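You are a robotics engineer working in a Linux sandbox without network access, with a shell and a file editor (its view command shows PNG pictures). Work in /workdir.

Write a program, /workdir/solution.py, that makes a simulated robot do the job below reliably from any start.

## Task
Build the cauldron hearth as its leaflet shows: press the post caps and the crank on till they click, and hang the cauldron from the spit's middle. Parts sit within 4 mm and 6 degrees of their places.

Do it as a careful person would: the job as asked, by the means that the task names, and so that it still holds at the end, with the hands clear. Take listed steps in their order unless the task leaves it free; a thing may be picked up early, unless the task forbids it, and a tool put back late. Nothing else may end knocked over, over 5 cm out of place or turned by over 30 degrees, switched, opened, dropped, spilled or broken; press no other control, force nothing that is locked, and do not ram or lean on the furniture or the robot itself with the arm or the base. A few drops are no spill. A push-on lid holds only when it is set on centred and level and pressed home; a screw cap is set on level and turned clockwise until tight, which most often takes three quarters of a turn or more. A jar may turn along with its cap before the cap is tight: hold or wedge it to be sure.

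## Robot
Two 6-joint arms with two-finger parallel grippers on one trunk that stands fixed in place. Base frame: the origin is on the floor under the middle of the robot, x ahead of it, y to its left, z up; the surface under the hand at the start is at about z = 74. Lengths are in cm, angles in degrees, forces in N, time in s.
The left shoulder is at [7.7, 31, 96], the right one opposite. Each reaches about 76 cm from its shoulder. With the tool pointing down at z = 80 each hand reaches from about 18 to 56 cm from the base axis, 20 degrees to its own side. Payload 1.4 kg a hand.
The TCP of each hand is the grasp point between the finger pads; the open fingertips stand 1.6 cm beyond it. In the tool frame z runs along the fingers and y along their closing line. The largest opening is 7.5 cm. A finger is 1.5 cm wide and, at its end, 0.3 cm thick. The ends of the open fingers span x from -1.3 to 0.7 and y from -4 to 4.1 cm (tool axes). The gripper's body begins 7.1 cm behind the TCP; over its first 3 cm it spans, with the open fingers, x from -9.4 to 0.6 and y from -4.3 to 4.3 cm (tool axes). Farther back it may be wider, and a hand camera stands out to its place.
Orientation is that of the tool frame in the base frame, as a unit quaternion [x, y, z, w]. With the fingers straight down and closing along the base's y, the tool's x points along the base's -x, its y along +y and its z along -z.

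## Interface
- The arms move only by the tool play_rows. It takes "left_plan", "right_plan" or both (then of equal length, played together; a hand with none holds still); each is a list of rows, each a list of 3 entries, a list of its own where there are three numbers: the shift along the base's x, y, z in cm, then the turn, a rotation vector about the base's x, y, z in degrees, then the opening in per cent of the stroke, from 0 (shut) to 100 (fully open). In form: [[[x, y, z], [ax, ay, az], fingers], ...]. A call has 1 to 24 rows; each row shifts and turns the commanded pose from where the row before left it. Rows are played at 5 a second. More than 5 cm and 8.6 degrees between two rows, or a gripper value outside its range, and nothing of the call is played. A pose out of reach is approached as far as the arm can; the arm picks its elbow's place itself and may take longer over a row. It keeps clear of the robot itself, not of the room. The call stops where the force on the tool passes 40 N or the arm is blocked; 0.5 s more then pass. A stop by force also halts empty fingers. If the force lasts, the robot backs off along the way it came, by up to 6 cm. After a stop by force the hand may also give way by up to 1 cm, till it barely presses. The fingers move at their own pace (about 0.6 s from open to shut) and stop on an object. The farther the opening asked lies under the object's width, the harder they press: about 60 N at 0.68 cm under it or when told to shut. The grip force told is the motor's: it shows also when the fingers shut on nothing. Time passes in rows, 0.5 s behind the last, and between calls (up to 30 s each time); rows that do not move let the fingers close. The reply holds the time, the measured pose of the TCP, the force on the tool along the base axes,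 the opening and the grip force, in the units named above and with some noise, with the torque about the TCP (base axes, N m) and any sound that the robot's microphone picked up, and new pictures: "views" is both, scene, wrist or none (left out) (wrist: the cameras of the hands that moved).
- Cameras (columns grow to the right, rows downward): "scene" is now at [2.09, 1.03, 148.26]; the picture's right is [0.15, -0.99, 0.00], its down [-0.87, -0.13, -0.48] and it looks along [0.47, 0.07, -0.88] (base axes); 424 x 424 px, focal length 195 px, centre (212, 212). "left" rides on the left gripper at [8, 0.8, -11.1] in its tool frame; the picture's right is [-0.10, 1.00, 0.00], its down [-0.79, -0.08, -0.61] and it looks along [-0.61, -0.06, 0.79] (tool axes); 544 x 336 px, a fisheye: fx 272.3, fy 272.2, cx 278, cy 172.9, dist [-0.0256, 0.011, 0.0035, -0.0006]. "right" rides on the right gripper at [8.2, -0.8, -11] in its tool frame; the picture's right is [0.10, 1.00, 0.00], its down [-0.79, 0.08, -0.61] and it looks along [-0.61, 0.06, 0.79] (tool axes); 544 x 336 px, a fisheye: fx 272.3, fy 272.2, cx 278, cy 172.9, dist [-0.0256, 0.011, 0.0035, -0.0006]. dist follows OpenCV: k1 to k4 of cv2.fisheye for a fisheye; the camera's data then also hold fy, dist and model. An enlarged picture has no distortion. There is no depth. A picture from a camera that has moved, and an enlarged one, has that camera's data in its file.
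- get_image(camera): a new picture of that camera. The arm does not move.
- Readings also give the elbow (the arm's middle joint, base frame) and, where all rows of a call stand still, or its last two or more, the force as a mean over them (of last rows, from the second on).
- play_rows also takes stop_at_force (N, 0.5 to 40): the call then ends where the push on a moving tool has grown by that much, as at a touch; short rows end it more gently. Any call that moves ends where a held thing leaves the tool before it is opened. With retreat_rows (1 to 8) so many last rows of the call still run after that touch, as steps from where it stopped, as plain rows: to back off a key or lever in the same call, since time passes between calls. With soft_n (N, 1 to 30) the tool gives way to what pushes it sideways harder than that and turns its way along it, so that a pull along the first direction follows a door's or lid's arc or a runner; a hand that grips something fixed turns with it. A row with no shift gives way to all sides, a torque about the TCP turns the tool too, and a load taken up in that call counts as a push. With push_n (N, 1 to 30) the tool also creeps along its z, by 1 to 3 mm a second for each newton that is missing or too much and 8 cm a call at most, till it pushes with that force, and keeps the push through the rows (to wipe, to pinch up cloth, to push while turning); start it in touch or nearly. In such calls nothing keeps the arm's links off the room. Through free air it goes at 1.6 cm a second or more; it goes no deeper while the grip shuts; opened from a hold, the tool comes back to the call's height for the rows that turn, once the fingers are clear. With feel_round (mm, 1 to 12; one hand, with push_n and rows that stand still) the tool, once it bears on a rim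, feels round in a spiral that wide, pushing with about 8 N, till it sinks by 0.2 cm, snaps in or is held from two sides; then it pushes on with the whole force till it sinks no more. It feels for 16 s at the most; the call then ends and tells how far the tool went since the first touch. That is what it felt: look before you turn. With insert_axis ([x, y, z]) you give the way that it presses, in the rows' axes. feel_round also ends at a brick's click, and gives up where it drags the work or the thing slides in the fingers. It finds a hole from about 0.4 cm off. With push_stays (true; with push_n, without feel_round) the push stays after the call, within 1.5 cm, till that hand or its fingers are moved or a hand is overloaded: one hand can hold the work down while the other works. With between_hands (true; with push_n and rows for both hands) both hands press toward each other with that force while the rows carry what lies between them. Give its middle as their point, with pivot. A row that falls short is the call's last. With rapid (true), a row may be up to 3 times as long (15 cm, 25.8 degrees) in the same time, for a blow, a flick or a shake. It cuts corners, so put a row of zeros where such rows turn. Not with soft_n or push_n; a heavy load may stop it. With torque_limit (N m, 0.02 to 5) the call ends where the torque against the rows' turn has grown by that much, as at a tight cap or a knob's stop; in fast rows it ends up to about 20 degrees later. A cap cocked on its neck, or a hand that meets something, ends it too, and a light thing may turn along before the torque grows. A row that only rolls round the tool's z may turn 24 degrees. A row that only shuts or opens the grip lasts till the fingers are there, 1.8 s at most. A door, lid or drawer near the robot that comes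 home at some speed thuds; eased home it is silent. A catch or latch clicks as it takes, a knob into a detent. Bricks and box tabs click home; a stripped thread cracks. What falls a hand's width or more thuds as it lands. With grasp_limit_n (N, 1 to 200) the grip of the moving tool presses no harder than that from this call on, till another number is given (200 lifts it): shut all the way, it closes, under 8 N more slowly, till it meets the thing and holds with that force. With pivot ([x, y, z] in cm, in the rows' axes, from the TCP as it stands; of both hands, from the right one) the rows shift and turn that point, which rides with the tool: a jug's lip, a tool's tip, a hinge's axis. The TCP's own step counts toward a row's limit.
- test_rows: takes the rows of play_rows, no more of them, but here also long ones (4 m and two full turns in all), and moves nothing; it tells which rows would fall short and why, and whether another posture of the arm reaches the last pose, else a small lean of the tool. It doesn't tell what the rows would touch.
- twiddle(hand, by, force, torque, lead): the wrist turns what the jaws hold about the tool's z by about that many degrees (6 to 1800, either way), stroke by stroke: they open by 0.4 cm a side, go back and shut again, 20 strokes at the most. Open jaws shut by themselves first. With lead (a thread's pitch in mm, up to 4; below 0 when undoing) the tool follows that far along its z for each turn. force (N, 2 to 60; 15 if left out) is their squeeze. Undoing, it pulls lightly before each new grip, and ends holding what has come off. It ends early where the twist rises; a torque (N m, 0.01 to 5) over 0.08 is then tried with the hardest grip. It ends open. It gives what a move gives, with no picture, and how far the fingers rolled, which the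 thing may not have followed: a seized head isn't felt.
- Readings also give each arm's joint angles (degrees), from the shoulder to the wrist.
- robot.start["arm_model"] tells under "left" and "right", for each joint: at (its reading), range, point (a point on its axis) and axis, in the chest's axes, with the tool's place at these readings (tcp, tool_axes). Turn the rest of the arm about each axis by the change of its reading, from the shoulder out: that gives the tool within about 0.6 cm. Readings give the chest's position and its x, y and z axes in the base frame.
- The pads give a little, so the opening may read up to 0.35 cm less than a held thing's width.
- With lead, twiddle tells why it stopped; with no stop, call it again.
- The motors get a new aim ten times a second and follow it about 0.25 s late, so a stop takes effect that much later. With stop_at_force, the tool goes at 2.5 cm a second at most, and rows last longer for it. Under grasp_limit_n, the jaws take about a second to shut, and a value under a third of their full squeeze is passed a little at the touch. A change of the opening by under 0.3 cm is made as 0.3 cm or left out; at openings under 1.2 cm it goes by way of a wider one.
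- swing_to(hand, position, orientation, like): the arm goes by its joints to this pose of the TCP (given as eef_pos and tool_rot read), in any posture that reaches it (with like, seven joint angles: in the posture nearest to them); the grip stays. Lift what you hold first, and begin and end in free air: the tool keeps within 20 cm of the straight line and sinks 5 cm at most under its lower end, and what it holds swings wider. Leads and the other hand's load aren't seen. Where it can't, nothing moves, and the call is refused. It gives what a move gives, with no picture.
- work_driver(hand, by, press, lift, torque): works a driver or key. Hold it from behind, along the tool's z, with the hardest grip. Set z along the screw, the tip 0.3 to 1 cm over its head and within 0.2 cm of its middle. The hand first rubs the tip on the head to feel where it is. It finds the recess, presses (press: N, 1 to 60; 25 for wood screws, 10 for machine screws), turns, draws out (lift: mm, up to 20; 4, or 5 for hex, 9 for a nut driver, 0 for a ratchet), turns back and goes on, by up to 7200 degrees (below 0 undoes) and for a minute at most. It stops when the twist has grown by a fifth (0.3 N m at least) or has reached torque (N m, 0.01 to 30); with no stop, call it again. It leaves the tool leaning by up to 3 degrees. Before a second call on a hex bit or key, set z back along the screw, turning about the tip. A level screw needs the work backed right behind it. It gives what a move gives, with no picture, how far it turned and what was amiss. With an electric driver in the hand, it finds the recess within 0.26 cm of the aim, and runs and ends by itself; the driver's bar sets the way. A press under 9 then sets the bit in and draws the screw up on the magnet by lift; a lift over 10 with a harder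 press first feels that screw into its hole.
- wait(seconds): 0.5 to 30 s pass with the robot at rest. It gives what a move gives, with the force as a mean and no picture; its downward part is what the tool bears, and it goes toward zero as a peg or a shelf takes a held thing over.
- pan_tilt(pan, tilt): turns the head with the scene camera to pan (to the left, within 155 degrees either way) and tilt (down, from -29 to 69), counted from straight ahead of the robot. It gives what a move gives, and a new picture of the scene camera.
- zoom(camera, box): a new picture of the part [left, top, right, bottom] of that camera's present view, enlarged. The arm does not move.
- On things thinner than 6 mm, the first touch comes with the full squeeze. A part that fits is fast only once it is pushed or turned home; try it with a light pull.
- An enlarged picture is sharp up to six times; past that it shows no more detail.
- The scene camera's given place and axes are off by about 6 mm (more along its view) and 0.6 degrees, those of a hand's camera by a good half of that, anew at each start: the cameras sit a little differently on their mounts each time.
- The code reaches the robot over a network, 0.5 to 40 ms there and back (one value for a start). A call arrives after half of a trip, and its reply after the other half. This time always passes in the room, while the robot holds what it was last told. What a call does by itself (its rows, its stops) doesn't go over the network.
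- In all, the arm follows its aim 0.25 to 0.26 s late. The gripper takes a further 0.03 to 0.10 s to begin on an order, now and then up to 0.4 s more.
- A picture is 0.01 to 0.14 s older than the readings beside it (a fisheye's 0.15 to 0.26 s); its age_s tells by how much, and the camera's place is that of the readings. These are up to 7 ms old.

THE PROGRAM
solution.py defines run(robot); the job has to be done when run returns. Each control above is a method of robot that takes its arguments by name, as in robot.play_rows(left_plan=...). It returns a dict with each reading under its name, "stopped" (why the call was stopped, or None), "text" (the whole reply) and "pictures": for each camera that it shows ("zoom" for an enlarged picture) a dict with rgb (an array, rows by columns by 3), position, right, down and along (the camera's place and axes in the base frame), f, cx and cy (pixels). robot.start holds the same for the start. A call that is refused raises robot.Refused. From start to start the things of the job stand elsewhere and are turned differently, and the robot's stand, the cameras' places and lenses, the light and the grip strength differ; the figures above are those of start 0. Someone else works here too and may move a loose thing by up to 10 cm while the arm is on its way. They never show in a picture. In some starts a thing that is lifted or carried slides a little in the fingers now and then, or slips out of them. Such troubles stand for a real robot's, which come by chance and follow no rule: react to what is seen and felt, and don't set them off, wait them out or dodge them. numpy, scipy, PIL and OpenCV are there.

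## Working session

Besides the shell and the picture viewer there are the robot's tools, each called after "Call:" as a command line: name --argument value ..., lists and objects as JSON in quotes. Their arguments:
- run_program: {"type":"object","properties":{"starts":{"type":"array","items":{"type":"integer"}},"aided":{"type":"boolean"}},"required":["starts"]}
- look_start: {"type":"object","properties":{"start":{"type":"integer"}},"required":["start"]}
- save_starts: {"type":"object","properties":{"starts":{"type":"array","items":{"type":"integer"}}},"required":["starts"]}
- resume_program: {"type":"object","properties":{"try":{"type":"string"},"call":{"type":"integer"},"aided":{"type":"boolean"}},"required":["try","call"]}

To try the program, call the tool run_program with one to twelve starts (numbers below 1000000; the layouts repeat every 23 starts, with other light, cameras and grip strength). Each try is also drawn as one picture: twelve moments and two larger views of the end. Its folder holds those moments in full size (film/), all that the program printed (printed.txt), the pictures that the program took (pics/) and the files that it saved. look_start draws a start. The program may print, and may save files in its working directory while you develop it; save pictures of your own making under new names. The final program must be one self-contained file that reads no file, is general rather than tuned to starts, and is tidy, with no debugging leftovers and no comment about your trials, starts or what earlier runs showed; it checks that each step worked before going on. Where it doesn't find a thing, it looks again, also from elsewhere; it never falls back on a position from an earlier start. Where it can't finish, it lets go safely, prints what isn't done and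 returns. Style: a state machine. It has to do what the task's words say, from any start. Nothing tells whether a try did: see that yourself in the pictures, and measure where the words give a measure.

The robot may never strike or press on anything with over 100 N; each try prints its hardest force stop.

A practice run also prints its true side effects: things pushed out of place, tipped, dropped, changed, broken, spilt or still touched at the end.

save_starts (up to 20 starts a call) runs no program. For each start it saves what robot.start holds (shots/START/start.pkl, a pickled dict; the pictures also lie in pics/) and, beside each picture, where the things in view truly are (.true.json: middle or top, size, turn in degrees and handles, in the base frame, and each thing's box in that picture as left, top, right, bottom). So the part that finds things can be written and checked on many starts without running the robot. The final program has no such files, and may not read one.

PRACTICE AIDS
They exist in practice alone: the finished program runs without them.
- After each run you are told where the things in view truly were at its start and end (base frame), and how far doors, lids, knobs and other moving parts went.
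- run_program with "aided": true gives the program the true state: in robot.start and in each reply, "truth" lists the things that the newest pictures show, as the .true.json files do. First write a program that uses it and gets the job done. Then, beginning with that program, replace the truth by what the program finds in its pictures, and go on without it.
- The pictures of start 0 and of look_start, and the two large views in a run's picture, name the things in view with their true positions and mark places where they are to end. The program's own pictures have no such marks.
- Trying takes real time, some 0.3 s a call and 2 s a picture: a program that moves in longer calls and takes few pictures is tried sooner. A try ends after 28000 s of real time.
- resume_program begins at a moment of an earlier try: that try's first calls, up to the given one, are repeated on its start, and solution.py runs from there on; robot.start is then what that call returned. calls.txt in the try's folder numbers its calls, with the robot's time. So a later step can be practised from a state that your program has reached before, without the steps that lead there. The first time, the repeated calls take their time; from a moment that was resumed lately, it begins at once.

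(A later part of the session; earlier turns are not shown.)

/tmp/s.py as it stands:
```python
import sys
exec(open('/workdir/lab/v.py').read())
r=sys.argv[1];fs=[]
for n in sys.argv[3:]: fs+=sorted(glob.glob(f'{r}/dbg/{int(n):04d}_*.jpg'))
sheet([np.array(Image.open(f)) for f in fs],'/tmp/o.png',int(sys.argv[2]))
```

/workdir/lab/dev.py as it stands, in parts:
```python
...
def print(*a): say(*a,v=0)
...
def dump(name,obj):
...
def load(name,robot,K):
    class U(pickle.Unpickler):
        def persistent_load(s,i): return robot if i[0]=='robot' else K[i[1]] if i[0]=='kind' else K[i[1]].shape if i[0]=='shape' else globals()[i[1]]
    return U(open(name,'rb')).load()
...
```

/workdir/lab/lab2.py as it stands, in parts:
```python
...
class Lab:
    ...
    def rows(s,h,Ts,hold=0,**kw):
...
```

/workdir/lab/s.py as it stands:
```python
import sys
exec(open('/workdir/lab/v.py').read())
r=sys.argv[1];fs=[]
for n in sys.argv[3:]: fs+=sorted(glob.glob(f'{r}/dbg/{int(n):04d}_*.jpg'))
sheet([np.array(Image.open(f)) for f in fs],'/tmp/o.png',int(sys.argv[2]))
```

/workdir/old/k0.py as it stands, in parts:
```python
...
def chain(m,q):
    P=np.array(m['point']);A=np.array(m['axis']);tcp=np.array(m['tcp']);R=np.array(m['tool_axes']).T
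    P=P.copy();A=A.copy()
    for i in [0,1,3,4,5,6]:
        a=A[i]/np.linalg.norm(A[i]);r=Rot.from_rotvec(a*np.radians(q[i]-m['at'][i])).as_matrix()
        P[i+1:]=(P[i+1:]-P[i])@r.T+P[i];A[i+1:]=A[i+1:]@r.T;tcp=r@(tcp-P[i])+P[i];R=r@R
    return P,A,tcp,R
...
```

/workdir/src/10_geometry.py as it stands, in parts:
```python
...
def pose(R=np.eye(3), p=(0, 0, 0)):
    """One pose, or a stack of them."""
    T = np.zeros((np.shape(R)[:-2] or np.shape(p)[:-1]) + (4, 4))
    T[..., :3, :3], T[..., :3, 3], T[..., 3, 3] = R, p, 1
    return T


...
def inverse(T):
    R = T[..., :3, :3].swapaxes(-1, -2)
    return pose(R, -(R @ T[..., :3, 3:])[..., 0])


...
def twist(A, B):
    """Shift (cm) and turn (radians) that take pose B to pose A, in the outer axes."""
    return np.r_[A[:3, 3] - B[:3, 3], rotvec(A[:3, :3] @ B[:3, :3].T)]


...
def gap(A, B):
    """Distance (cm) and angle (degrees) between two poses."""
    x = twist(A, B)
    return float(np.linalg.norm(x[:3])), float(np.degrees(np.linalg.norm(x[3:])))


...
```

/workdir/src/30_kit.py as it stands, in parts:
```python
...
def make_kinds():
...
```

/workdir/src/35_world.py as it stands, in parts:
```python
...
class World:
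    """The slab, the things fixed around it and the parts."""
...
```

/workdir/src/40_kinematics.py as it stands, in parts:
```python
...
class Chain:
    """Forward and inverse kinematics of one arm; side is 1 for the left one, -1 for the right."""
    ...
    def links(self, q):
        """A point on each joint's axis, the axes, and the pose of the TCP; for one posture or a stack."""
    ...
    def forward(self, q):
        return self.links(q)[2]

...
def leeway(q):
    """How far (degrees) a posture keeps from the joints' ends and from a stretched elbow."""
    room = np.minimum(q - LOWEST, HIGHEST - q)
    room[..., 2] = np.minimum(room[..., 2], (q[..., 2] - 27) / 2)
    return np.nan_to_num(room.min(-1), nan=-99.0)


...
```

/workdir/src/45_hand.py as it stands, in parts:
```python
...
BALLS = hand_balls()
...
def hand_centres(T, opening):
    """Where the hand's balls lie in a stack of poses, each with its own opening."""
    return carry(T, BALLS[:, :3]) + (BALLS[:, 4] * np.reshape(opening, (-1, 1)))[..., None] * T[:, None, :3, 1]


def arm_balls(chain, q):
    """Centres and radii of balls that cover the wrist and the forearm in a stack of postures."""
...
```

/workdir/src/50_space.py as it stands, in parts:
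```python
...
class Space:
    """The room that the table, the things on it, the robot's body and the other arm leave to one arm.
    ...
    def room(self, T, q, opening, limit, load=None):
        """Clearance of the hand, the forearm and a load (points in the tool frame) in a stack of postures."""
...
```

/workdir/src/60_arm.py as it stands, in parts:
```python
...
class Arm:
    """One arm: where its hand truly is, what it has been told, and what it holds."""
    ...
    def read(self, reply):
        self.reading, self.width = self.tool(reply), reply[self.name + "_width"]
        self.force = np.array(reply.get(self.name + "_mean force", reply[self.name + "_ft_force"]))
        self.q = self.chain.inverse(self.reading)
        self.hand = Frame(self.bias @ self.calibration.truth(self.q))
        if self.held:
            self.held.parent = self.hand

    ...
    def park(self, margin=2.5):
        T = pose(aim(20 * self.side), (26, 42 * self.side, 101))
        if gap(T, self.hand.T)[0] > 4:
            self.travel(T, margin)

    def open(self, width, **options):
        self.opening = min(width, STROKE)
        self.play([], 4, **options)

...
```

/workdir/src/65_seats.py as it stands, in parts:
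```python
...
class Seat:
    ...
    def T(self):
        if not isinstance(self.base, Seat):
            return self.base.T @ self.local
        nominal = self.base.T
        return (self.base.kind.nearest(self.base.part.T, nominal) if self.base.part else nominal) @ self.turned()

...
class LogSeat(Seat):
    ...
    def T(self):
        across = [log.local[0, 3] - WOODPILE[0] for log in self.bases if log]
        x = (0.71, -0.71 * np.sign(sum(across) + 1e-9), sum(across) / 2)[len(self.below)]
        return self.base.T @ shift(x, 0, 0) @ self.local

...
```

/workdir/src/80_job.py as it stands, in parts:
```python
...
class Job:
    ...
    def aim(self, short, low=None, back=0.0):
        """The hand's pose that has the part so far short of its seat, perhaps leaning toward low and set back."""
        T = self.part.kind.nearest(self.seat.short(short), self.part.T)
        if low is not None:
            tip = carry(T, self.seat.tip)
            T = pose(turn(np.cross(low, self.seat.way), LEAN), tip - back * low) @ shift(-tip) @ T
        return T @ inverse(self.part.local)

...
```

```bash
cd /workdir; grep -v guess runs/028_start27/full.txt | awk '$1<123' | grep -v "^[0-9]* at" | cut -c1-150 | tail -52; python3 lab/s.py runs/028_start27 3 142 147 152 156
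```

```text
9 - survey 16s
11 cal [35. -2. 133. 16. 90. -61.] [-0.84 -0.84 0.11] [-3.99 -4.55 0.98]
13 cal [12. 14. 109. 43. 63. -29.] [0.06 0.08 -0.18] [-0.38 -0.61 -0.08]
15 cal [42. 40. 78. 64. 119. 80.] [0.25 0.61 -0.28] [0.09 1.17 0.53]
17 cal [20. 11. 133. 9. 83. 105.] [0.03 0.07 -0.02] [-0.07 -0.08 -0.3]
19 cal [13. 52. 61. 82. 71. 109.] [-0.1 -0.04 -0.05] [0.04 -0.27 -0.12]
22 cal [55. 41. 76. 68. 124. -30.] [0.03 -0.01 -0.09] [0.26 -0.01 0.17]
24 cal [55. 41. 77. 66. 124. -31.] [-0.06 -0.04 -0.03] [0.08 0.02 -0.23]
26 cal [15. 48. 62. 78. 57. -71.] [-0.03 0.01 0.07] [0.13 -0.08 -0.12]
28 cal [15. 48. 62. 78. 57. -71.] [-0.02 -0.07 0.06] [0.07 -0.12 -0.14]
30 cal [ 40. 9. 135. 10. 98. -108.] [0.07 0.08 0. ] [0.03 0.13 0.11]
34 cal [44. 9. 127. 4. 86. -46.] [1.74 -0.19 -0.08] [-3.54 -0.42 1.1]
36 cal [65. 31. 96. 33. 117. -61.] [0.25 -0.24 0.13] [0.1 -0.12 0.12]
39 cal [57. 51. 54. 64. 118. 77.] [-0.4 0.22 -0.07] [0.02 -0.18 0.12]
41 cal [31. 59. 47. 62. 57. -7.] [-0.02 0.25 0.16] [-0.23 0.09 0.16]
43 cal [35. 16. 117. 13. 78. 104.] [0.05 -0.11 -0.04] [-0.07 -0.04 -0.08]
45 cal [35. 16. 117. 13. 78. 104.] [-0.06 0.03 0.03] [-0.05 -0.14 -0.08]
47 cal [59. 39. 76. 50. 120. 94.] [0.1 -0.05 -0. ] [0.03 0.02 -0.17]
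49 cal [59. 50. 53. 68. 118. 80.] [0.11 -0.02 -0.03] [-0.01 -0. -0.33]
52 cal [32. 55. 45. 77. 58. -85.] [-0.23 0.07 -0.02] [0.2 -0.11 0.06]
54 cal [34. 55. 50. 71. 59. -83.] [0.02 -0.1 -0.04] [0.01 0.07 -0.09]
54 - calibrate 53s
58 inspect pumpkin True [0.79 0.58] [26.7 -17.2 77.3] e [-0.29 -0.25 0.11] tilt 1.6/0 ray 10.9%
62 inspect toadstool True [0.65 0.91] [34.6 -16.8 77.4] e [-0.02 -0.21 0.05] tilt 0.3/0 ray 4.7%
68 inspect cap True [0.76 0.89] [36.2 23.5 76.] e [-0.12 0.05 -0. ] tilt 0.8/0 ray -0.1%
72 inspect cauldron True [0.31 0.6] [45.1 28.1 79.9] e [0. 0.26 0.02] tilt 0.9/0 ray 1.9%
76 inspect flame True [0.59 0.84] [30.1 28.2 76.8] e [-0.24 0.2 0.05] tilt 0.6/0 ray 4.8%
81 inspect ring True [0.82 0.82] [53.6 46.3 74.8] e [0.09 0.32 0.07] tilt 0.7/0 ray 7.0%
85 inspect cap True [0.8 0.9] [38.1 51.3 75.2] e [-0.13 0.5 0.13] tilt 1.0/0 ray 13.5%
85 - inspect 53s
85 - choose 0s
85 plan flame left w 3.50 pad [-0.1 0. 1.8] z [0.1 -0.3 -0.9] off 4.50
89 see flame [0. 0.78] h 0.01 p 0.01 0.4 e [-0.14 0.16 -0. ] tilt 1.7/0 ray -0.7%
91 see flame [0. 0.83] h 0.02 p 0.02 0.4 e [-0.15 0.14 -0. ] tilt 1.9/0 ray -0.8%
96 - pick 13s
97 see flame [1. 0.8] h 0.12 p 0.09 1.3 e [0.01 0.07 -0.05] tilt 1.0/0 ray -0.1%
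98 - carry 3s
100 see flame [0.83 0.78] h 0.15 p 0.08 1.3 e [0.11 -0.06 -0.03] tilt 1.6/0 ray 0.8%
103 see flame [0.84 0.79] h 0.16 p 0.01 0.4 e [0.08 0.02 0. ] tilt 0.3/1 ray 0.3%
110 see flame [0.85 0.81] h 0.06 p 0.03 0.6 e [0.05 -0.05 -0.07] tilt 0.2/2 ray 0.7%
112 - insert 9s
114 see flame [0.9 0.85] h 0.12 p 0.01 1.9 e [0.08 -0.05 -0.01] tilt 1.9/2 ray 0.6%
115 - push 2s
118 - release 2s
119 see flame [0.93 0.94] h 0.09 p 0.09 0.4 e [-0.18 0.13 0.14] tilt 0.4/0 ray -1.5%
119 miss [0.04 0.2 0.38]
119 placed flame miss [0.04 0.2 0.38] true off [0. 0. -0.1] 155s
119 - choose 0s
119 plan ring left w 5.75 pad [-0.1 0. 1.3] z [0.3 0.2 -0.9] off 3.00
```

View /tmp/o.png

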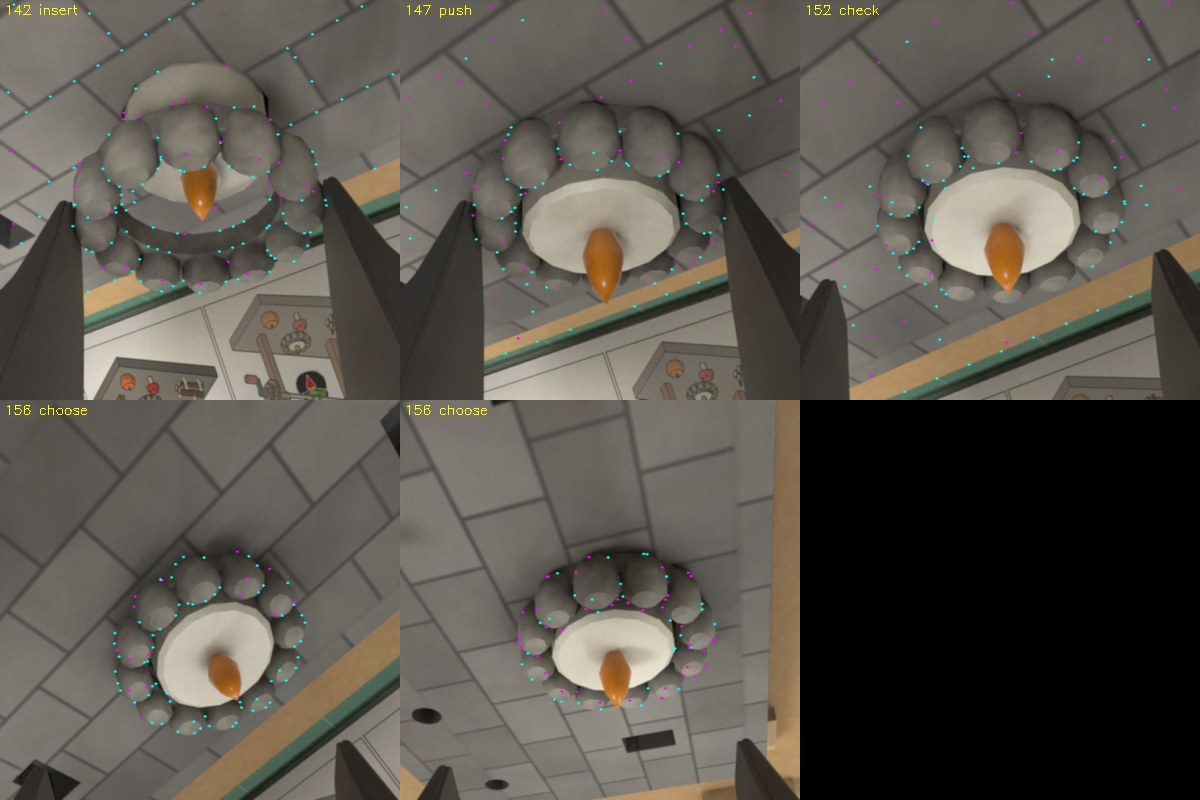

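```bash
cd /workdir; grep -v guess runs/028_start27/full.txt | awk '$1>156' | cut -c1-150 | head -30; python3 - <<'E'
import pickle,numpy as np
np.set_printoptions(precision=1,suppress=True,linewidth=170)
L=pickle.load(open('/workdir/runs/028_start27/log.pkl','rb'))
for n,name,st,q,cmd,F,tq,w in L:
    if n>150 and (np.linalg.norm(F)>9 or n>368) and n<376: print(n,name,st,q,cmd[:3,3],cmd[:3,2],F)
E
sed -n 368,375p runs/028_start27/calls.txt; ls runs/028_start27/ck
```

```text
167 inspect ring False [0.29 0.11] [35. 5.6 78.8] e [-11.94 -1.41 0.96] tilt 66.8/0 ray -41.6%
186 inspect ring False [-0.17 0.1] [35.5 12.2 79.2] e [-11.43 5.17 1.43] tilt 111.0/0 ray -29.7%
207 inspect ring False [0.17 0. ] [46.8 6.9 77.7] e [-0.08 -0.05 -0.06] tilt 0.2/0 ray 0.0%
225 inspect ring False [0.77 0.09] [56.2 -32. 74.7] e [ 9.32 -39.05 -3.05] tilt 178.7/0 ray 41.2%
239 inspect ring False [0.22 0.11] [35.4 8.5 79.2] e [-11.47 1.49 1.42] tilt 77.1/0 ray -21.8%
245 inspect ring False [0.18 0. ] [46.9 7. 77.7] e [-0.01 -0.04 -0.06] tilt 0.2/0 ray 0.3%
263 inspect ring False [-0.55 0.09] [46.2 -7.5 77.8] e [-0.65 -14.52 -0.04] tilt 19.3/0 ray 16.1%
273 inspect ring False [-0.7 0.08] [44.7 -7.5 77.5] e [-2.17 -14.52 -0.3] tilt 152.9/0 ray 15.7%
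278 inspect ring False [0.13 0. ] [46.8 6.7 77.9] e [-0.11 -0.26 0.07] tilt 177.4/0 ray 0.1%
306 setback: the ring isn't to be found
306 - recover 0s
322 > the left forearm leant on something, up to 6 N
323 > the left forearm leant on something, up to 5 N
324 inspect ring False [0.21 0.29] [35.3 6.4 79.6] e [-11.58 -0.59 1.84] tilt 110.2/0 ray -41.1%
325 > the right forearm leant on something, up to 5 N
343 inspect ring False [0.34 0.11] [52.2 -30.5 74.7] e [ 5.35 -37.46 -3.12] tilt 1.2/0 ray 53.4%
354 inspect ring False [0.36 0.14] [52. -30.4 74.7] e [ 5.1 -37.36 -3.06] tilt 3.5/0 ray 55.1%
363 inspect ring False [-0.19 0.16] [46.4 1.4 79.4] e [-0.52 -5.56 1.57] tilt 142.6/0 ray 10.6%
373 > stops so far: 1, the hardest at 50 N | stopped in row 10 (left hand): the force on the tool passed its limit at 50 N (the readings are from afte
373 setback: stopped in row 10 (left hand): the force on the tool passed its limit at 50 N (the readings are from after the stop); the commanded pose 
373 - recover 0s
374 > stops so far: 2, the hardest at 50 N | stopped in row 10 (left hand): the force on the tool passed its limit at 44 N (the readings are from afte
374 setback: stopped in row 10 (left hand): the force on the tool passed its limit at 44 N (the readings are from after the stop); the commanded pose 
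374 - recover 0s
375 > stops so far: 2, the hardest at 50 N
376 > stops so far: 2, the hardest at 50 N
377 > stops so far: 2, the hardest at 50 N
378 > stops so far: 2, the hardest at 50 N
379 > stops so far: 2, the hardest at 50 N
386 > stops so far: 2, the hardest at 50 N
370 right choose [-14.9  16.9 138.7  20.9  42.2  91.5] [  2.4 -29.8  65.1] [-0.5  0.7 -0.5] [0.2 0.3 1.1]
371 right choose [-15.1  38.2 148.9 -33.6  26.9 117.7] [  2.4 -29.8  65.1] [-0.5  0.7 -0.5] [ 0.  -0.4  2. ]
372 left choose [ 10.   27.9 115.1  14.5 124.6   3.6] [13.8 31.8 90.8] [ 0.3  0.9 -0.2] [ 2.8 -1.   0.3]
373 left choose [ 16.4  51.  126.2 -78.9 122.2 -21.8] [13.8 31.8 90.8] [ 0.3  0.9 -0.2] [-2.4  1.   3.2]
374 left choose [ 12.3  47.9 130.3 -79.5 114.3 -10.2] [-1.2 39.1 84.9] [-0.5  0.9 -0.2] [-1.8  0.6  2.2]
375 left choose [  4.3  46.4 133.1 -80.1 102.5   5.9] [-1.2 39.1 84.9] [-0.5  0.9 -0.2] [-7.5 -6.3 32.4]
368 768.0 s play_rows
369 768.0 s zoom
370 773.6 s play_rows
371 775.0 s play_rows
372 779.1 s play_rows
373 781.6 s play_rows
374 784.3 s play_rows
375 787.6 s play_rows
0054_inspect.pkl
0085_choose.pkl
0096_carry.pkl
0098_insert.pkl
0112_push.pkl
0119_choose.pkl
0130_carry.pkl
0133_insert.pkl
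0144_push.pkl
0152_choose.pkl
0152_recover.pkl
0306_choose.pkl
0306_recover.pkl
0373_choose.pkl
0373_recover.pkl
0374_choose.pkl
0374_recover.pkl
0387_choose.pkl
0387_recover.pkl
0389_choose.pkl
0389_recover.pkl
0391_recover.pkl
0392_recover.pkl
```

View /workdir/runs/028_start27/film.png

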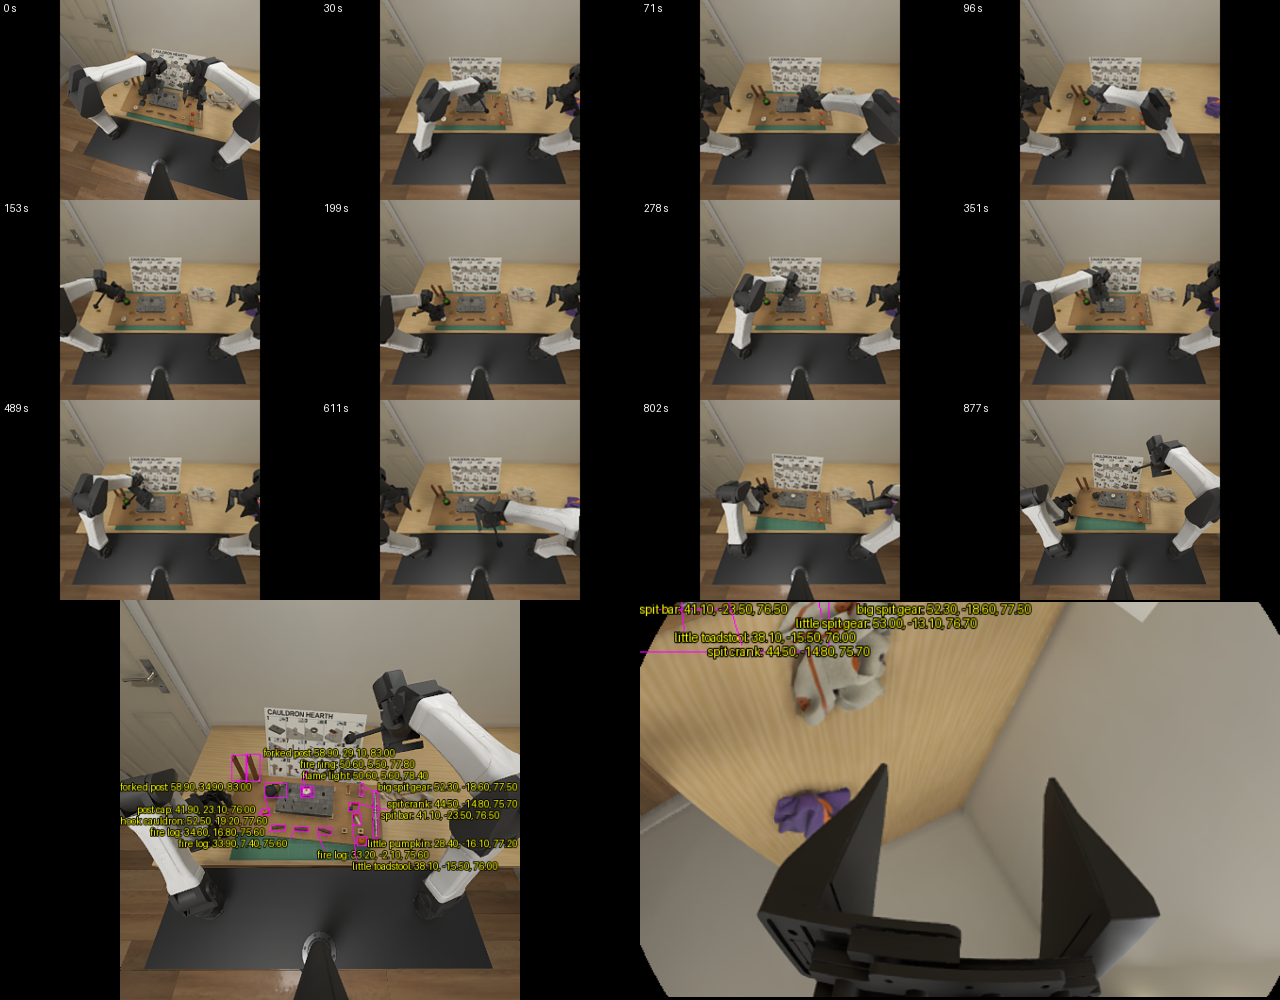

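```bash
cd /workdir; cat > lab/trk.py <<'E'
exec(open('/workdir/lab/v.py').read())
import sys
for run in sys.argv[2:]:
  L=pickle.load(open(run+'/log.pkl','rb'));print(run);k=0
  for i,(n,name,st,q,cmd,F,tq,w) in enumerate(L):
    c=Chain(1 if name=='left' else -1);T=c.forward(q);g=gap(T,cmd)
    if (g[0]>float(sys.argv[1]) or g[1]>2.5*float(sys.argv[1]) or np.isnan(g[0])) and st not in('press','insert','push') and k<14: k+=1;print(n,name,st,'gap %.1f %.1f'%g,'q',q.round(),'qc',c.inverse(cmd).round(),T[:3,3].round(),F.round())
E
python3 lab/trk.py 2.5 runs/028_start*; grep -h "leant\|> " runs/028_start*/full.txt | grep -v "stops so far" | cut -c1-150 | cut -d' ' -f2- | sort | uniq -c | sort -rn | head -20
```

```text
runs/028_start23
16 left calibrate gap 5.5 69.5 q [33. 34. 84. 41. 91. 44.] qc [ 28.  56.  47.  75.  88. 105.] [44.  2. 88.] [ 1. -1. -0.]
19 left calibrate gap 2.8 70.6 q [ 43.  61.  45.  72. 107.  26.] qc [ 54.  64.  44.  68. 121. -33.] [43. -0. 84.] [-0. -1.  0.]
35 right calibrate gap 21.0 57.0 q [ 10.  10. 108.  43.  84. -49.] qc [ 37.  17. 116.  16.  80. -77.] [ 42. -25.  92.] [2. 0. 0.]
46 right calibrate gap 5.9 67.7 q [ 41.  41.  83.  35.  92. -20.] qc [ 57.  32. 101.  20. 117. -72.] [44. -1. 83.] [ 3.  1. -0.]
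59 right inspect gap 4.0 51.3 q [  4.  48.  74.  34.  92. -27.] qc [  7.  46.  76.  27. 105.  24.] [ 58. -29.  83.] [-2. -1. -1.]
127 left pick gap 17.1 13.5 q [-3. 25. 91. 42. 89. -1.] qc [-16.  49.  79.  30.  89.  -0.] [49. 32. 91.] [-1.  1. -0.]
138 left carry gap 21.1 22.9 q [12. 25. 87. 46. 90.  2.] qc [32. 52. 59. 46. 89. -1.] [48. 21. 93.] [-2.  1. -1.]
235 left pick gap 1.9 42.1 q [ 32.  45.  76.  56.  89. -14.] qc [28. 48. 73. 55. 89. 24.] [42.  9. 83.] [-1.  1.  0.]
324 right hand_over gap 30.5 59.7 q [  3.   8. 107.  18.  69.  -3.] qc [-28.   1.  96.  79.  92.  -7.] [ 50. -22.  98.] [-0.  1. -1.]
500 right pick gap 18.6 55.6 q [  9.   7.  93.  62.  99. -25.] qc [-28.   2.  95.  79.  92.  -7.] [ 40. -29. 100.] [ 1.  0. -0.]
582 left pick gap 13.8 80.1 q [ 11.  24. 103.  45.  90.   5.] qc [ 13.  12. 143.  19. 128.  80.] [40. 23. 86.] [2. 0. 0.]
594 left carry gap 12.9 19.1 q [ 41.  25.  89.  41. 120.  51.] qc [ 44.  51.  41.  56. 114.  34.] [43.  4. 93.] [-1.  1. -0.]
642 right carry gap 5.9 74.8 q [ 19.  31.  82.  40. 100.   3.] qc [ 33.  28.  93.  30. 108. -60.] [ 52. -17.  92.] [0. 1. 0.]
665 right pick gap 15.8 97.3 q [16. 44. 55. 68. 81. 15.] qc [-3. 64. 63. 52. 52. 86.] [ 50. -13.  93.] [3. 1. 0.]
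runs/028_start27
20 left calibrate gap 5.5 81.4 q [ 37.  46.  70.  74. 100.  31.] qc [ 55.  40.  76.  68. 124. -31.] [37.  8. 86.] [-2.  2. -0.]
31 left calibrate gap 15.3 70.4 q [  1.   6. 111.  55.  93. -50.] qc [-27.   4.  94.  88.  90.  -8.] [36. 34. 92.] [-1. -0. -2.]
37 right calibrate gap 4.4 61.7 q [ 61.  43.  72.  51. 117.  17.] qc [ 57.  52.  54.  65. 118.  77.] [34.  7. 88.] [-1. -2. -0.]
50 right calibrate gap 6.5 62.8 q [ 44.  53.  49.  73.  84. -15.] qc [ 32.  55.  45.  76.  58. -85.] [39.  2. 88.] [-1. -0. -1.]
57 right inspect gap 1.7 14.1 q [ 58.  14. 129.  39. 110.  -7.] qc [ 65.  14. 131.  36. 119.   8.] [ 23. -14.  83.] [0. 0. 1.]
59 right inspect gap 1.7 13.9 q [ 51.  19. 120.  35. 115. -10.] qc [ 56.  19. 123.  29. 124.   3.] [ 30. -13.  84.] [-1. -1.  0.]
61 right inspect gap 1.7 13.3 q [ 30.  35.  93.  73.  88. -95.] qc [ 31.  29. 101.  62.  83. -84.] [ 35. -17.  84.] [-1. -0. -0.]
63 right inspect gap 10.7 73.1 q [ -7.  19.  92.  79.  86. -47.] qc [-29.  -5. 104.  72.  90.   2.] [ 34. -36.  94.] [3. 0. 1.]
64 right inspect gap 1.6 13.8 q [-34.   3.  97.  78.  81. -13.] qc [-29.  -5. 104.  72.  90.   2.] [ 28. -43. 100.] [ 1. -0.  1.]
79 left inspect gap 2.3 54.6 q [-25.  48.  74.  51.  70. -44.] qc [ -27.   50.   72.   57.   58. -102.] [48. 47. 81.] [1. 0. 1.]
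87 left pick gap 8.9 62.7 q [-12.  22. 114.  47.  88. -30.] qc [ -3.   8. 136.  40.  71. -82.] [33. 37. 83.] [ 3. -0. -0.]
121 left pick gap 14.9 0.6 q [-20.  23.  96.  47.  93.   6.] qc [-17.  53.  73.  41.  95.   9.] [42. 44. 89.] [-1. -1. -0.]
132 left carry gap 22.3 36.0 q [ 1. 24. 95. 47. 93.  5.] qc [29. 42. 78. 46. 90. -2.] [45. 30. 89.] [ 0.  1. -0.]
175 right choose gap 1.7 13.4 q [28. 33. 82. 49. 70. 32.] qc [33. 33. 80. 51. 81. 45.] [41. -3. 91.] [-2. -1. -1.]
runs/028_start28
14 left calibrate gap 7.7 63.3 q [41. 40. 71. 58. 90. 43.] qc [27. 58. 45. 77. 73. 90.] [38. -2. 89.] [-3.  3. -1.]
31 left calibrate gap 19.1 70.2 q [  6.  11. 105.  51.  96. -42.] qc [-30.   2.  95.  82.  89.  -8.] [40. 31. 93.] [ 1. -1.  0.]
37 right calibrate gap 6.1 69.7 q [ 46.  36.  80.  55. 109.  33.] qc [ 39.  52.  54.  76. 106.  99.] [38. -2. 88.] [-3. -3. -0.]
69 left inspect gap 2.8 67.8 q [ 21.  19. 101.  41.  88.  -6.] qc [ 20.  18. 103.  40.  77. -74.] [42. 16. 89.] [ 2. -1.  0.]
78 left inspect gap 4.2 68.5 q [ -4.  23. 113.  33.  97.  28.] qc [ -8.  30. 101.  49. 104.  94.] [40. 33. 82.] [-1.  0. -0.]
86 left pick gap 7.3 39.2 q [  3.  15. 123.  42.  84.  39.] qc [ 27.  -1. 144.  38. 109.  95.] [32. 24. 84.] [ 1.  0. -0.]
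456 left carry gap 12.0 44.7 q [ 21.  42.  46.  77.  83. -22.] qc [ 31.  43.  61.  65.  72. -56.] [49. 13. 98.] [ 5. -1.  1.]
519 left pick gap 25.4 28.5 q [ 21.  12. 101.  52. 112.  27.] qc [-30.   2.  95.  82.  89.  -8.] [40. 22. 94.] [-2.  1. -2.]
552 right pick gap 17.1 55.0 q [  4.   9.  96.  61.  96. -31.] qc [-28.   2.  95.  83.  92.  -9.] [ 40. -32.  98.] [-2.  0. -1.]
597 left pick gap 18.1 16.4 q [ 14.  19. 114.  11.  98.  21.] qc [ -7.  28. 141. -39.  94.   5.] [48. 20. 87.] [-0. -1.  1.]
652 right carry gap 4.7 75.7 q [15. 34. 78. 62. 95. -1.] qc [ 26.  25.  91.  50.  97. -66.] [ 45. -21.  90.] [-1. -1. -0.]
674 right pick gap 19.3 95.2 q [11. 43. 49. 87. 77.  7.] qc [-10.  59.  74.  56.  53.  76.] [ 45. -18.  97.] [-1.  0. -0.]
687 right carry gap 12.6 49.9 q [-7. 51. 88. 34. 51. 82.] qc [ -4.  20. 142. -41.  46.  87.] [ 52. -21.  81.] [ 1. -1. -1.]
737 right pick gap 7.6 82.2 q [  0.  15. 125.  12.  60.  -1.] qc [  4.  34. 103.  43.  71. -87.] [ 42. -22.  86.] [-0. -0.  0.]
runs/028_start32
14 left calibrate gap 4.9 70.4 q [ 36.  38.  79.  51. 103.  23.] qc [ 31.  53.  52.  75. 103.  91.] [43.  6. 87.] [-1.  1.  0.]
36 right calibrate gap 5.7 68.3 q [ 47.  51.  63.  48. 100.   5.] qc [ 62.  60.  47.  61. 124. -45.] [42.  5. 84.] [2. 3. 0.]
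47 right calibrate gap 3.9 58.0 q [ 58.  54.  54.  57. 122.  33.] qc [ 55.  47.  61.  55. 121.  87.] [39.  9. 87.] [3. 5. 0.]
69 left inspect gap 3.3 55.6 q [  5.  26.  90.  52.  83. -19.] qc [  4.  33.  80.  63.  73. -76.] [45. 26. 90.] [ 2.  0. -1.]
74 left inspect gap 3.8 67.9 q [ -6.  20. 114.  27.  88.   4.] qc [ -6.  21. 113.  27.  98.  70.] [42. 33. 84.] [ 0. -0. -0.]
83 left inspect gap 3.6 61.6 q [-27.  45.  81.  28.  59. -29.] qc [-25.  46.  87.  20.  55. -89.] [54. 47. 83.] [2. 1. 0.]
150 left pick gap 17.8 24.6 q [-5. 51. 43. 59. 89. -7.] qc [-15.  58.  66.  25.  94.   7.] [60. 35. 94.] [-5. -1. -1.]
351 left carry gap 9.6 46.2 q [  1.  31.  95.  22.  65. -38.] qc [  6.  42.  78.  51.  39. -80.] [54. 24. 87.] [-1.  0. -1.]
375 left pick gap 5.0 34.9 q [ -9.  24. 107.  16.  65. -37.] qc [-12.  23. 123. -16.  80.  -8.] [51. 33. 87.] [ 1. -0. -0.]
421 right carry gap 12.1 33.4 q [ 39.  31.  79.  41. 114. -27.] qc [ 50.  38.  75.  23. 116. -54.] [48. -6. 95.] [-2. -0. -1.]
441 right pick gap 24.3 63.2 q [ 12.  13.  94.  49. 104. -30.] qc [-29.  -3. 100.  80.  92.  -8.] [ 45. -28.  97.] [-2. -1. -1.]
484 left pick gap 11.7 28.9 q [-14.  11. 118.  42.  70. -45.] qc [-40.  14. 141.  25.  49. -94.] [36. 35. 87.] [1. 0. 0.]
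495 left carry gap 15.0 8.3 q [ 12.  23.  87.  52.  53. -64.] qc [ 27.  52.  37.  69.  54. -57.] [46. 14. 95.] [-2.  0. -1.]
539 right carry gap 4.2 75.4 q [ 27.  45.  58.  63. 102.  11.] qc [ 38.  34.  82.  36. 110. -57.] [ 50. -11.  91.] [ 3.  2. -0.]
      9 > heard: snap
      1 > the right forearm leant on something, up to 5 N
      1 > the left forearm leant on something, up to 6 N
      1 > the left forearm leant on something, up to 5 N
```

```bash
cd /workdir; cat > lab/trk.py <<'E'
exec(open('/workdir/lab/v.py').read())
import sys
for run in sys.argv[2:]:
  L=pickle.load(open(run+'/log.pkl','rb'));print(run);k=0
  for i,(n,name,st,q,cmd,F,tq,w) in enumerate(L):
    if i+1<len(L) and L[i+1][1]==name and L[i+1][4] is cmd: continue
    c=Chain(1 if name=='left' else -1);T=c.forward(q);g=gap(T,cmd)
    if (g[0]>float(sys.argv[1]) or g[1]>2.5*float(sys.argv[1]) or np.isnan(g[0])) and st not in('press','insert','push') and k<16: k+=1;print(n,name,st,'gap %.1f %.1f'%g,'q',q.round(),'qc',c.inverse(cmd).round(),T[:3,3].round(),F.round())
E
python3 lab/trk.py 2 runs/028_start*
```

```text
runs/028_start23
676 right recover gap 1.7 5.1 q [-3. 84. 27. 76. 54. 87.] qc [-3. 84. 25. 83. 54. 87.] [ 58. -19.  78.] [-3.  1. -0.]
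runs/028_start27
57 right inspect gap 1.7 14.1 q [ 58.  14. 129.  39. 110.  -7.] qc [ 65.  14. 131.  36. 119.   8.] [ 23. -14.  83.] [0. 0. 1.]
59 right inspect gap 1.7 13.9 q [ 51.  19. 120.  35. 115. -10.] qc [ 56.  19. 123.  29. 124.   3.] [ 30. -13.  84.] [-1. -1.  0.]
61 right inspect gap 1.7 13.3 q [ 30.  35.  93.  73.  88. -95.] qc [ 31.  29. 101.  62.  83. -84.] [ 35. -17.  84.] [-1. -0. -0.]
64 right inspect gap 1.6 13.8 q [-34.   3.  97.  78.  81. -13.] qc [-29.  -5. 104.  72.  90.   2.] [ 28. -43. 100.] [ 1. -0.  1.]
175 right choose gap 1.7 13.4 q [28. 33. 82. 49. 70. 32.] qc [33. 33. 80. 51. 81. 45.] [41. -3. 91.] [-2. -1. -1.]
177 right choose gap 1.6 13.7 q [36. 34. 78. 54. 95. 97.] qc [ 39.  43.  62.  71.  97. 110.] [43.  0. 91.] [-0. -0. -0.]
179 right choose gap 7.2 8.4 q [-23.  14.  82.  88.  85.   6.] qc [-28.   3.  90.  90.  94.   4.] [ 32. -39. 102.] [ 1. -1.  0.]
182 right choose gap 6.9 9.0 q [-27.   5.  93.  84.  88.  -2.] qc [-34.  -6. 100.  85.  96.  -5.] [ 28. -41. 101.] [ 1. -1.  1.]
194 right choose gap 6.7 8.3 q [ 2. 45. 61. 55. 75.  6.] qc [ 2. 29. 84. 49. 83.  9.] [ 55. -23.  90.] [-2. -0. -0.]
196 right choose gap 6.9 8.8 q [ 24.  26. 103.  20. 122.  73.] qc [ 27.  16. 110.  33. 125.  84.] [ 51. -15.  88.] [1. 0. 0.]
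198 right choose gap 6.9 9.0 q [ 34.  28. 102.  15. 108.  89.] qc [ 36.  18. 109.  28. 110.  97.] [49. -3. 88.] [-1. -1. -0.]
201 right choose gap 6.8 8.6 q [ 26.  37.  82.  46.  75. -82.] qc [ 27.  16. 112.  28.  76. -76.] [49. -9. 87.] [-0. -0.  0.]
203 right choose gap 6.8 9.1 q [ 39.  44.  69.  54.  76. -75.] qc [ 43.  23. 101.  35.  80. -66.] [45.  1. 87.] [2. 1. 0.]
206 right choose gap 7.0 8.8 q [ 35.  23. 123. -15.  92.  75.] qc [ 40.   9. 130.  -1.  98.  82.] [44.  1. 87.] [1. 0. 0.]
208 right choose gap 6.9 8.5 q [-21.  -6. 109.  78.  85.   2.] qc [-28. -17. 114.  83.  93.  -2.] [ 25. -36.  99.] [ 0. -0. -0.]
211 right choose gap 7.0 9.1 q [-27.  -3. 102.  82.  87.  -4.] qc [-34. -14. 108.  85.  96.  -8.] [ 25. -39. 100.] [-0.  1. -1.]
runs/028_start28
runs/028_start32
663 left recover gap 2.4 2.1 q [-7. 53. 73. 63. 30. 77.] qc [-4. 53. 73. 61. 29. 80.] [51. 19. 91.] [-4. -6.  1.]
664 left recover gap 4.6 4.9 q [-10.  53.  73.  62.  31.  78.] qc [-4. 53. 73. 61. 29. 80.] [52. 21. 91.] [-1. -1.  0.]
665 left recover gap 4.7 5.8 q [-18.  55.  64.  70.  34.  74.] qc [-13.  54.  67.  70.  31.  73.] [54. 28. 91.] [-1. -0.  0.]
669 left carry gap 5.0 6.1 q [-38.   7.  93.  80.  81. -20.] qc [-28.   0.  98.  82.  87. -12.] [ 28.  45. 100.] [1. 1. 1.]
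670 right carry gap 2.6 5.0 q [ 29.  17. 113.  -3.  86. -69.] qc [ 27.  16. 114.  -1.  90. -70.] [52. -8. 94.] [ 2.  5. -2.]
671 left steady gap 4.9 6.1 q [-38.   7.  93.  80.  81. -20.] qc [-28.   0.  98.  82.  87. -12.] [ 28.  45. 100.] [1. 1. 0.]
672 left steady gap 5.0 6.0 q [-8. 50. 71. 73. 36. 76.] qc [-2. 50. 71. 74. 32. 77.] [50. 20. 93.] [-1. -0.  0.]
674 left steady gap 5.0 6.0 q [-7. 50. 74. 67. 32. 78.] qc [-1. 50. 75. 67. 28. 79.] [50. 19. 92.] [ 2.  1. -0.]
676 left steady gap 4.9 6.2 q [-7. 50. 75. 65. 30. 78.] qc [-1. 51. 75. 65. 26. 78.] [50. 18. 92.] [-0. -0.  0.]
677 left steady gap 4.8 6.1 q [-7. 51. 74. 65. 29. 78.] qc [-1. 52. 74. 65. 25. 78.] [51. 19. 92.] [-1. -0.  0.]
678 left steady gap 4.9 5.9 q [-5. 51. 76. 61. 29. 80.] qc [ 1. 51. 77. 60. 25. 81.] [50. 17. 91.] [-1. -0. -0.]
679 left steady gap 5.0 6.0 q [-5. 52. 77. 61. 29. 80.] qc [ 1. 51. 77. 60. 25. 81.] [50. 17. 91.] [ 0.  0. -0.]
680 left steady gap 5.0 6.1 q [-5. 51. 77. 60. 29. 80.] qc [ 1. 51. 77. 60. 25. 81.] [50. 17. 91.] [-0. -0. -0.]
681 right recover gap 2.4 5.0 q [ 29.  17. 113.  -3.  86. -69.] qc [ 27.  16. 114.  -1.  90. -70.] [52. -8. 94.] [ 1.  4. -0.]
685 left release gap 5.0 6.1 q [-5. 51. 77. 60. 30. 80.] qc [ 1. 51. 77. 60. 26. 81.] [50. 17. 90.] [ 1.  1. -1.]
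686 left release gap 5.1 6.2 q [-5. 51. 77. 60. 30. 80.] qc [ 1. 51. 77. 60. 26. 81.] [50. 17. 90.] [ 1.  1. -0.]
```

```bash
cd /workdir; cat > solution.py <<'E'
def run(robot):
    print("\n".join(l[:300] for l in robot.start["text"].split("\n") if not l.startswith(("truth","left_","chest","head")))[:1200])
    print([k for k in robot.start if not k.startswith(("left","right"))])
E
sed -n 54,58p runs/028_start27/calls.txt; sed -n 177,180p runs/028_start27/calls.txt; python3 - <<'E'
import pickle,numpy as np
np.set_printoptions(precision=1,suppress=True,linewidth=170)
L=pickle.load(open('/workdir/runs/028_start27/log.pkl','rb'))
for n,name,st,q,cmd,F,tq,w in L:
    if 53<=n<=57 or 177<=n<=179: print(n,name,st,q,cmd[:3,3],cmd[:3,2],F)
E
```

```text
54 108.4 s zoom
55 112.9 s play_rows
56 112.9 s zoom
57 116.5 s play_rows
58 116.5 s zoom
177 337.9 s play_rows
178 337.9 s zoom
179 343.2 s play_rows
180 346.7 s play_rows
53 right calibrate [ 34.4  54.8  49.9  70.9  58.7 -82.6] [44.7  2.5 87.5] [-0.2  0.5 -0.9] [1.5 0.9 0.1]
55 right inspect [ 28.2  13.  120.9  53.9  70.  -73. ] [ 27.5 -16.6  85. ] [-0.3  0.2 -0.9] [ 1.2  0.9 -0.6]
57 right inspect [ 58.1  13.8 129.   39.3 109.9  -6.9] [ 22.5 -12.4  82.9] [ 0.4 -0.2 -0.9] [0.5 0.5 1. ]
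177 right choose [35.9 33.7 78.3 54.  95.  96.9] [42.4  1.8 90.5] [ 0.1 -0.1 -1. ] [-0.1 -0.4 -0.2]
179 right choose [-22.9  13.5  81.6  87.7  85.4   6.4] [ 25.5 -41.4 103.4] [-0.1 -0.  -1. ] [ 1.  -0.8  0. ]
```

Call:
resume_program --try "028_start27" --call 57

```text
start 27: the program ran to its end; ended at 116 s after 0 calls; force stops 0; side effects: none; picture: runs/029_start27/film.png
truly, at the start (base frame, cm): flame light middle [29.6, 27.9, 76.8], turned 130.0 degrees; fire ring middle [52.8, 45.9, 74.7], turned 58.0 degrees; forked post middle [51.1, 37.0, 83.0], turned -90.0 degrees; forked post middle [51.1, 31.2, 83.0], turned 0.0 degrees; spit bar middle [39.8, -23.0, 76.5], turned -90.0 degrees; big spit gear middle [50.3, -16.9, 77.4], turned 180.0 degrees; little spit gear middle [50.3, -11.4, 76.6], turned 180.0 degrees; hook cauldron middle [44.4, 27.7, 79.9], turned 103.0 degrees; fire log middle [29.5, 16.5, 75.6], turned 177.0 degrees; fire log middle [29.5, 7.0, 75.6], turned 177.0 degrees; fire log middle [29.5, -2.5, 75.6], turned 176.0 degrees; little pumpkin middle [26.3, -17.0, 77.2], turned 176.0 degrees; little toadstool middle [33.9, -16.7, 77.4], turned -113.0 degrees; post cap middle [37.5, 50.7, 75.1], turned 175.0 degrees; post cap middle [35.6, 23.4, 76.0], turned 20.0 degrees; spit crank middle [42.2, -14.0, 75.7], turned 0.0 degrees
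truly, at the end (base frame, cm): flame light middle [29.6, 27.9, 76.8], turned 130.0 degrees; fire ring middle [52.8, 45.9, 74.7], turned 58.0 degrees; forked post middle [51.1, 37.0, 83.0], turned -90.0 degrees; forked post middle [51.1, 31.2, 83.0], turned 0.0 degrees; spit bar middle [39.8, -23.0, 76.5], turned -90.0 degrees; big spit gear middle [50.3, -16.9, 77.4], turned 180.0 degrees; little spit gear middle [50.3, -11.4, 76.6], turned 180.0 degrees; hook cauldron middle [44.4, 27.7, 79.9], turned 103.0 degrees; fire log middle [29.5, 16.5, 75.6], turned 177.0 degrees; fire log middle [29.5, 7.0, 75.6], turned 177.0 degrees; fire log middle [29.5, -2.5, 75.6], turned 176.0 degrees; little pumpkin middle [26.3, -17.0, 77.2], turned 176.0 degrees; little toadstool middle [33.9, -16.7, 77.4], turned -113.0 degrees; post cap middle [37.5, 50.7, 75.1], turned 175.0 degrees; post cap middle [35.6, 23.4, 76.0], turned 20.0 degrees; spit crank middle [42.2, -14.0, 75.7], turned 0.0 degrees
time: 116.5
right_eef_pos: [23.26, -13.94, 83.11]
right_tool_rot: [-0.532, 0.829, -0.163, 0.059]
right_ft_force: [1.6, 0.0, 0.5]
right_torque: [-0.02, -0.01, -0.02]
right_width: 7.51
right_grasp_force: 0.0
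right_joint angles: [58.1, 13.7, 0.0, 129.0, 39.3, 109.9, -7.0]
right_elbow: [10.4, -23.0, 121.6]
right hand out of reach, approached as far as the arm can: row 12 (row 12: the arm would meet the robot's body; short by 0.7 cm and 6.0 degrees)
right joints allow a turn about the tool's z of: [130.0, 0.0]
['stopped', 'text', 'time', 'chest position', 'chest axes', 'head pan, tilt', 'pictures', 'arm_model']
```

```bash
cd /workdir; cat > /tmp/a.py <<'E'
exec(open('/workdir/lab/v.py').read())
c=Chain(-1)
for q in ([58.1,13.7,129.0,39.3,109.9,-7.0],[61,14,130,38,114,-1],[65,14,131,36,119,8]):
    q=np.array([q],float);T=c.forward(q);C=hand_centres(T,7.5)[0];L,S=arm_balls(c,q)
    P=np.r_[C,L[0]];R=np.r_[BALLS[:,3],S]
    i=np.argsort(P[:,0]-R)[:6];print(q);print(np.c_[P[i],R[i],i-len(BALLS)].round(1))
    print('joints',c.links(q[0])[0].round(1).tolist())
E
python3 /tmp/a.py; ls lab | head -50; grep -n "test_rows" lab/*.py | head
```

```text
[[ 58.1  13.7 129.   39.3 109.9  -7. ]]
[[ 14.5 -16.3 115.3   5.5   9. ]
 [ 16.6 -13.  112.1   5.5   8. ]
 [ 16.9 -12.5  98.6   3.8   4. ]
 [ 18.7  -9.7 109.    5.5   7. ]
 [ 15.6 -19.   94.7   2.   -4. ]
 [ 18.7  -9.5  98.5   3.8   3. ]]
joints [[6.0, -30.0, 96.0], [7.1, -28.3, 96.0], [10.4, -23.0, 121.6], [20.7, -6.3, 105.8], [20.6, -6.6, 98.4], [20.6, -6.6, 98.4]]
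[[ 61.  14. 130.  38. 114.  -1.]]
[[ 13.8 -15.9 115.1   5.5   9. ]
 [ 15.7 -12.6 111.8   5.5   8. ]
 [ 17.5  -9.2 108.6   5.5   7. ]
 [ 15.9 -12.2  98.2   3.8   4. ]
 [ 14.1 -18.2  93.8   2.   -4. ]
 [ 15.4 -18.9  94.5   2.   -5. ]]
joints [[6.0, -30.0, 96.0], [7.0, -28.3, 96.0], [10.1, -22.7, 121.6], [19.4, -5.8, 105.3], [19.3, -6.1, 97.9], [19.3, -6.1, 97.9]]
[[ 65.  14. 131.  36. 119.   8.]]
[[ 12.8 -15.5 115.    5.5   9. ]
 [ 14.4 -12.1 111.6   5.5   8. ]
 [ 12.1 -17.   92.4   2.   -4. ]
 [ 16.   -8.6 108.3   5.5   7. ]
 [ 14.5 -11.7  97.7   3.8   4. ]
 [ 13.3 -17.8  93.2   2.   -5. ]]
joints [[6.0, -30.0, 96.0], [6.8, -28.2, 96.0], [9.5, -22.4, 121.6], [17.6, -5.2, 105.0], [17.5, -5.3, 97.6], [17.5, -5.3, 97.6]]
base.py
d.py
dev.py
e1.py
e10.py
e2.py
e3.py
e4.py
e5.py
e6.py
e7.py
e8.py
e9.py
ed.py
fake.py
lab2.py
off.py
pfit.py
pot.py
s.py
shapes.py
tr.py
trk.py
v.py
x1.py
lab/e1.py:29:    print(robot.test_rows(right_plan=[[[30,0,0],[0,0,0],100]]))
lab/e10.py:11:        try: return robot.test_rows(right_plan=rows)['text']
lab/e4.py:30:                    t=robot.test_rows(**{h+'_plan':[[x6[:3].tolist(),np.degrees(x6[3:]).tolist(),100]]})['text']
```

```bash
cd /workdir; cat > lab/e11.py <<'E'
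def run(robot):
    import pickle
    W=World(make_kinds());A=[Arm(robot,W,n) for n in('left','right')];A[0].other,A[1].other=A[1],A[0]
    for a in A: a.park()
    a=A[1];rng=np.random.default_rng(1);out=[]
    T=pose(np.array([aim(rng.uniform(-150,150),rng.uniform(-30,100),rng.uniform(-60,60)) for _ in range(60000)]),rng.uniform((18,-45,75),(45,25,108),(60000,3)))
    q=a.chain.inverse(T);ok=leeway(q)>3;T,q=T[ok],q[ok]
    sp=Space(a,[W.slab,W.leaflet]+W.holders+W.parts[1:],alone=True);ok=sp.room(T,q,7.5,1)>0;T,q=T[ok],q[ok]
    L,S=arm_balls(a.chain,q);C=np.concatenate([hand_centres(T,7.5),L[:,:-3]],1);R=np.r_[BALLS[:,3],S[:-3]]
    near=(np.hypot(C[...,0],np.maximum(np.abs(C[...,1])-12,0))-R).min(1)<19;T,q=T[near],q[near];print(len(T))
    for t,qq in list(zip(T,q))[:1300]:
        way=a.chain.forward(np.linspace(a.q,qq,3)[1:]);rows=[];c=a.command
        for U in way: x=twist(U,c);c=U;rows.append([x[:3].tolist(),np.degrees(x[3:]).tolist(),100])
        try: out.append((qq,robot.test_rows(right_plan=rows)['text']))
        except robot.Refused as e: out.append((qq,'refused '+str(e)))
    pickle.dump(out,open('body.pkl','wb'))
E
cat src/*.py lab/e11.py > solution.py; python3 -m py_compile solution.py
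```

```text
(no output)
```

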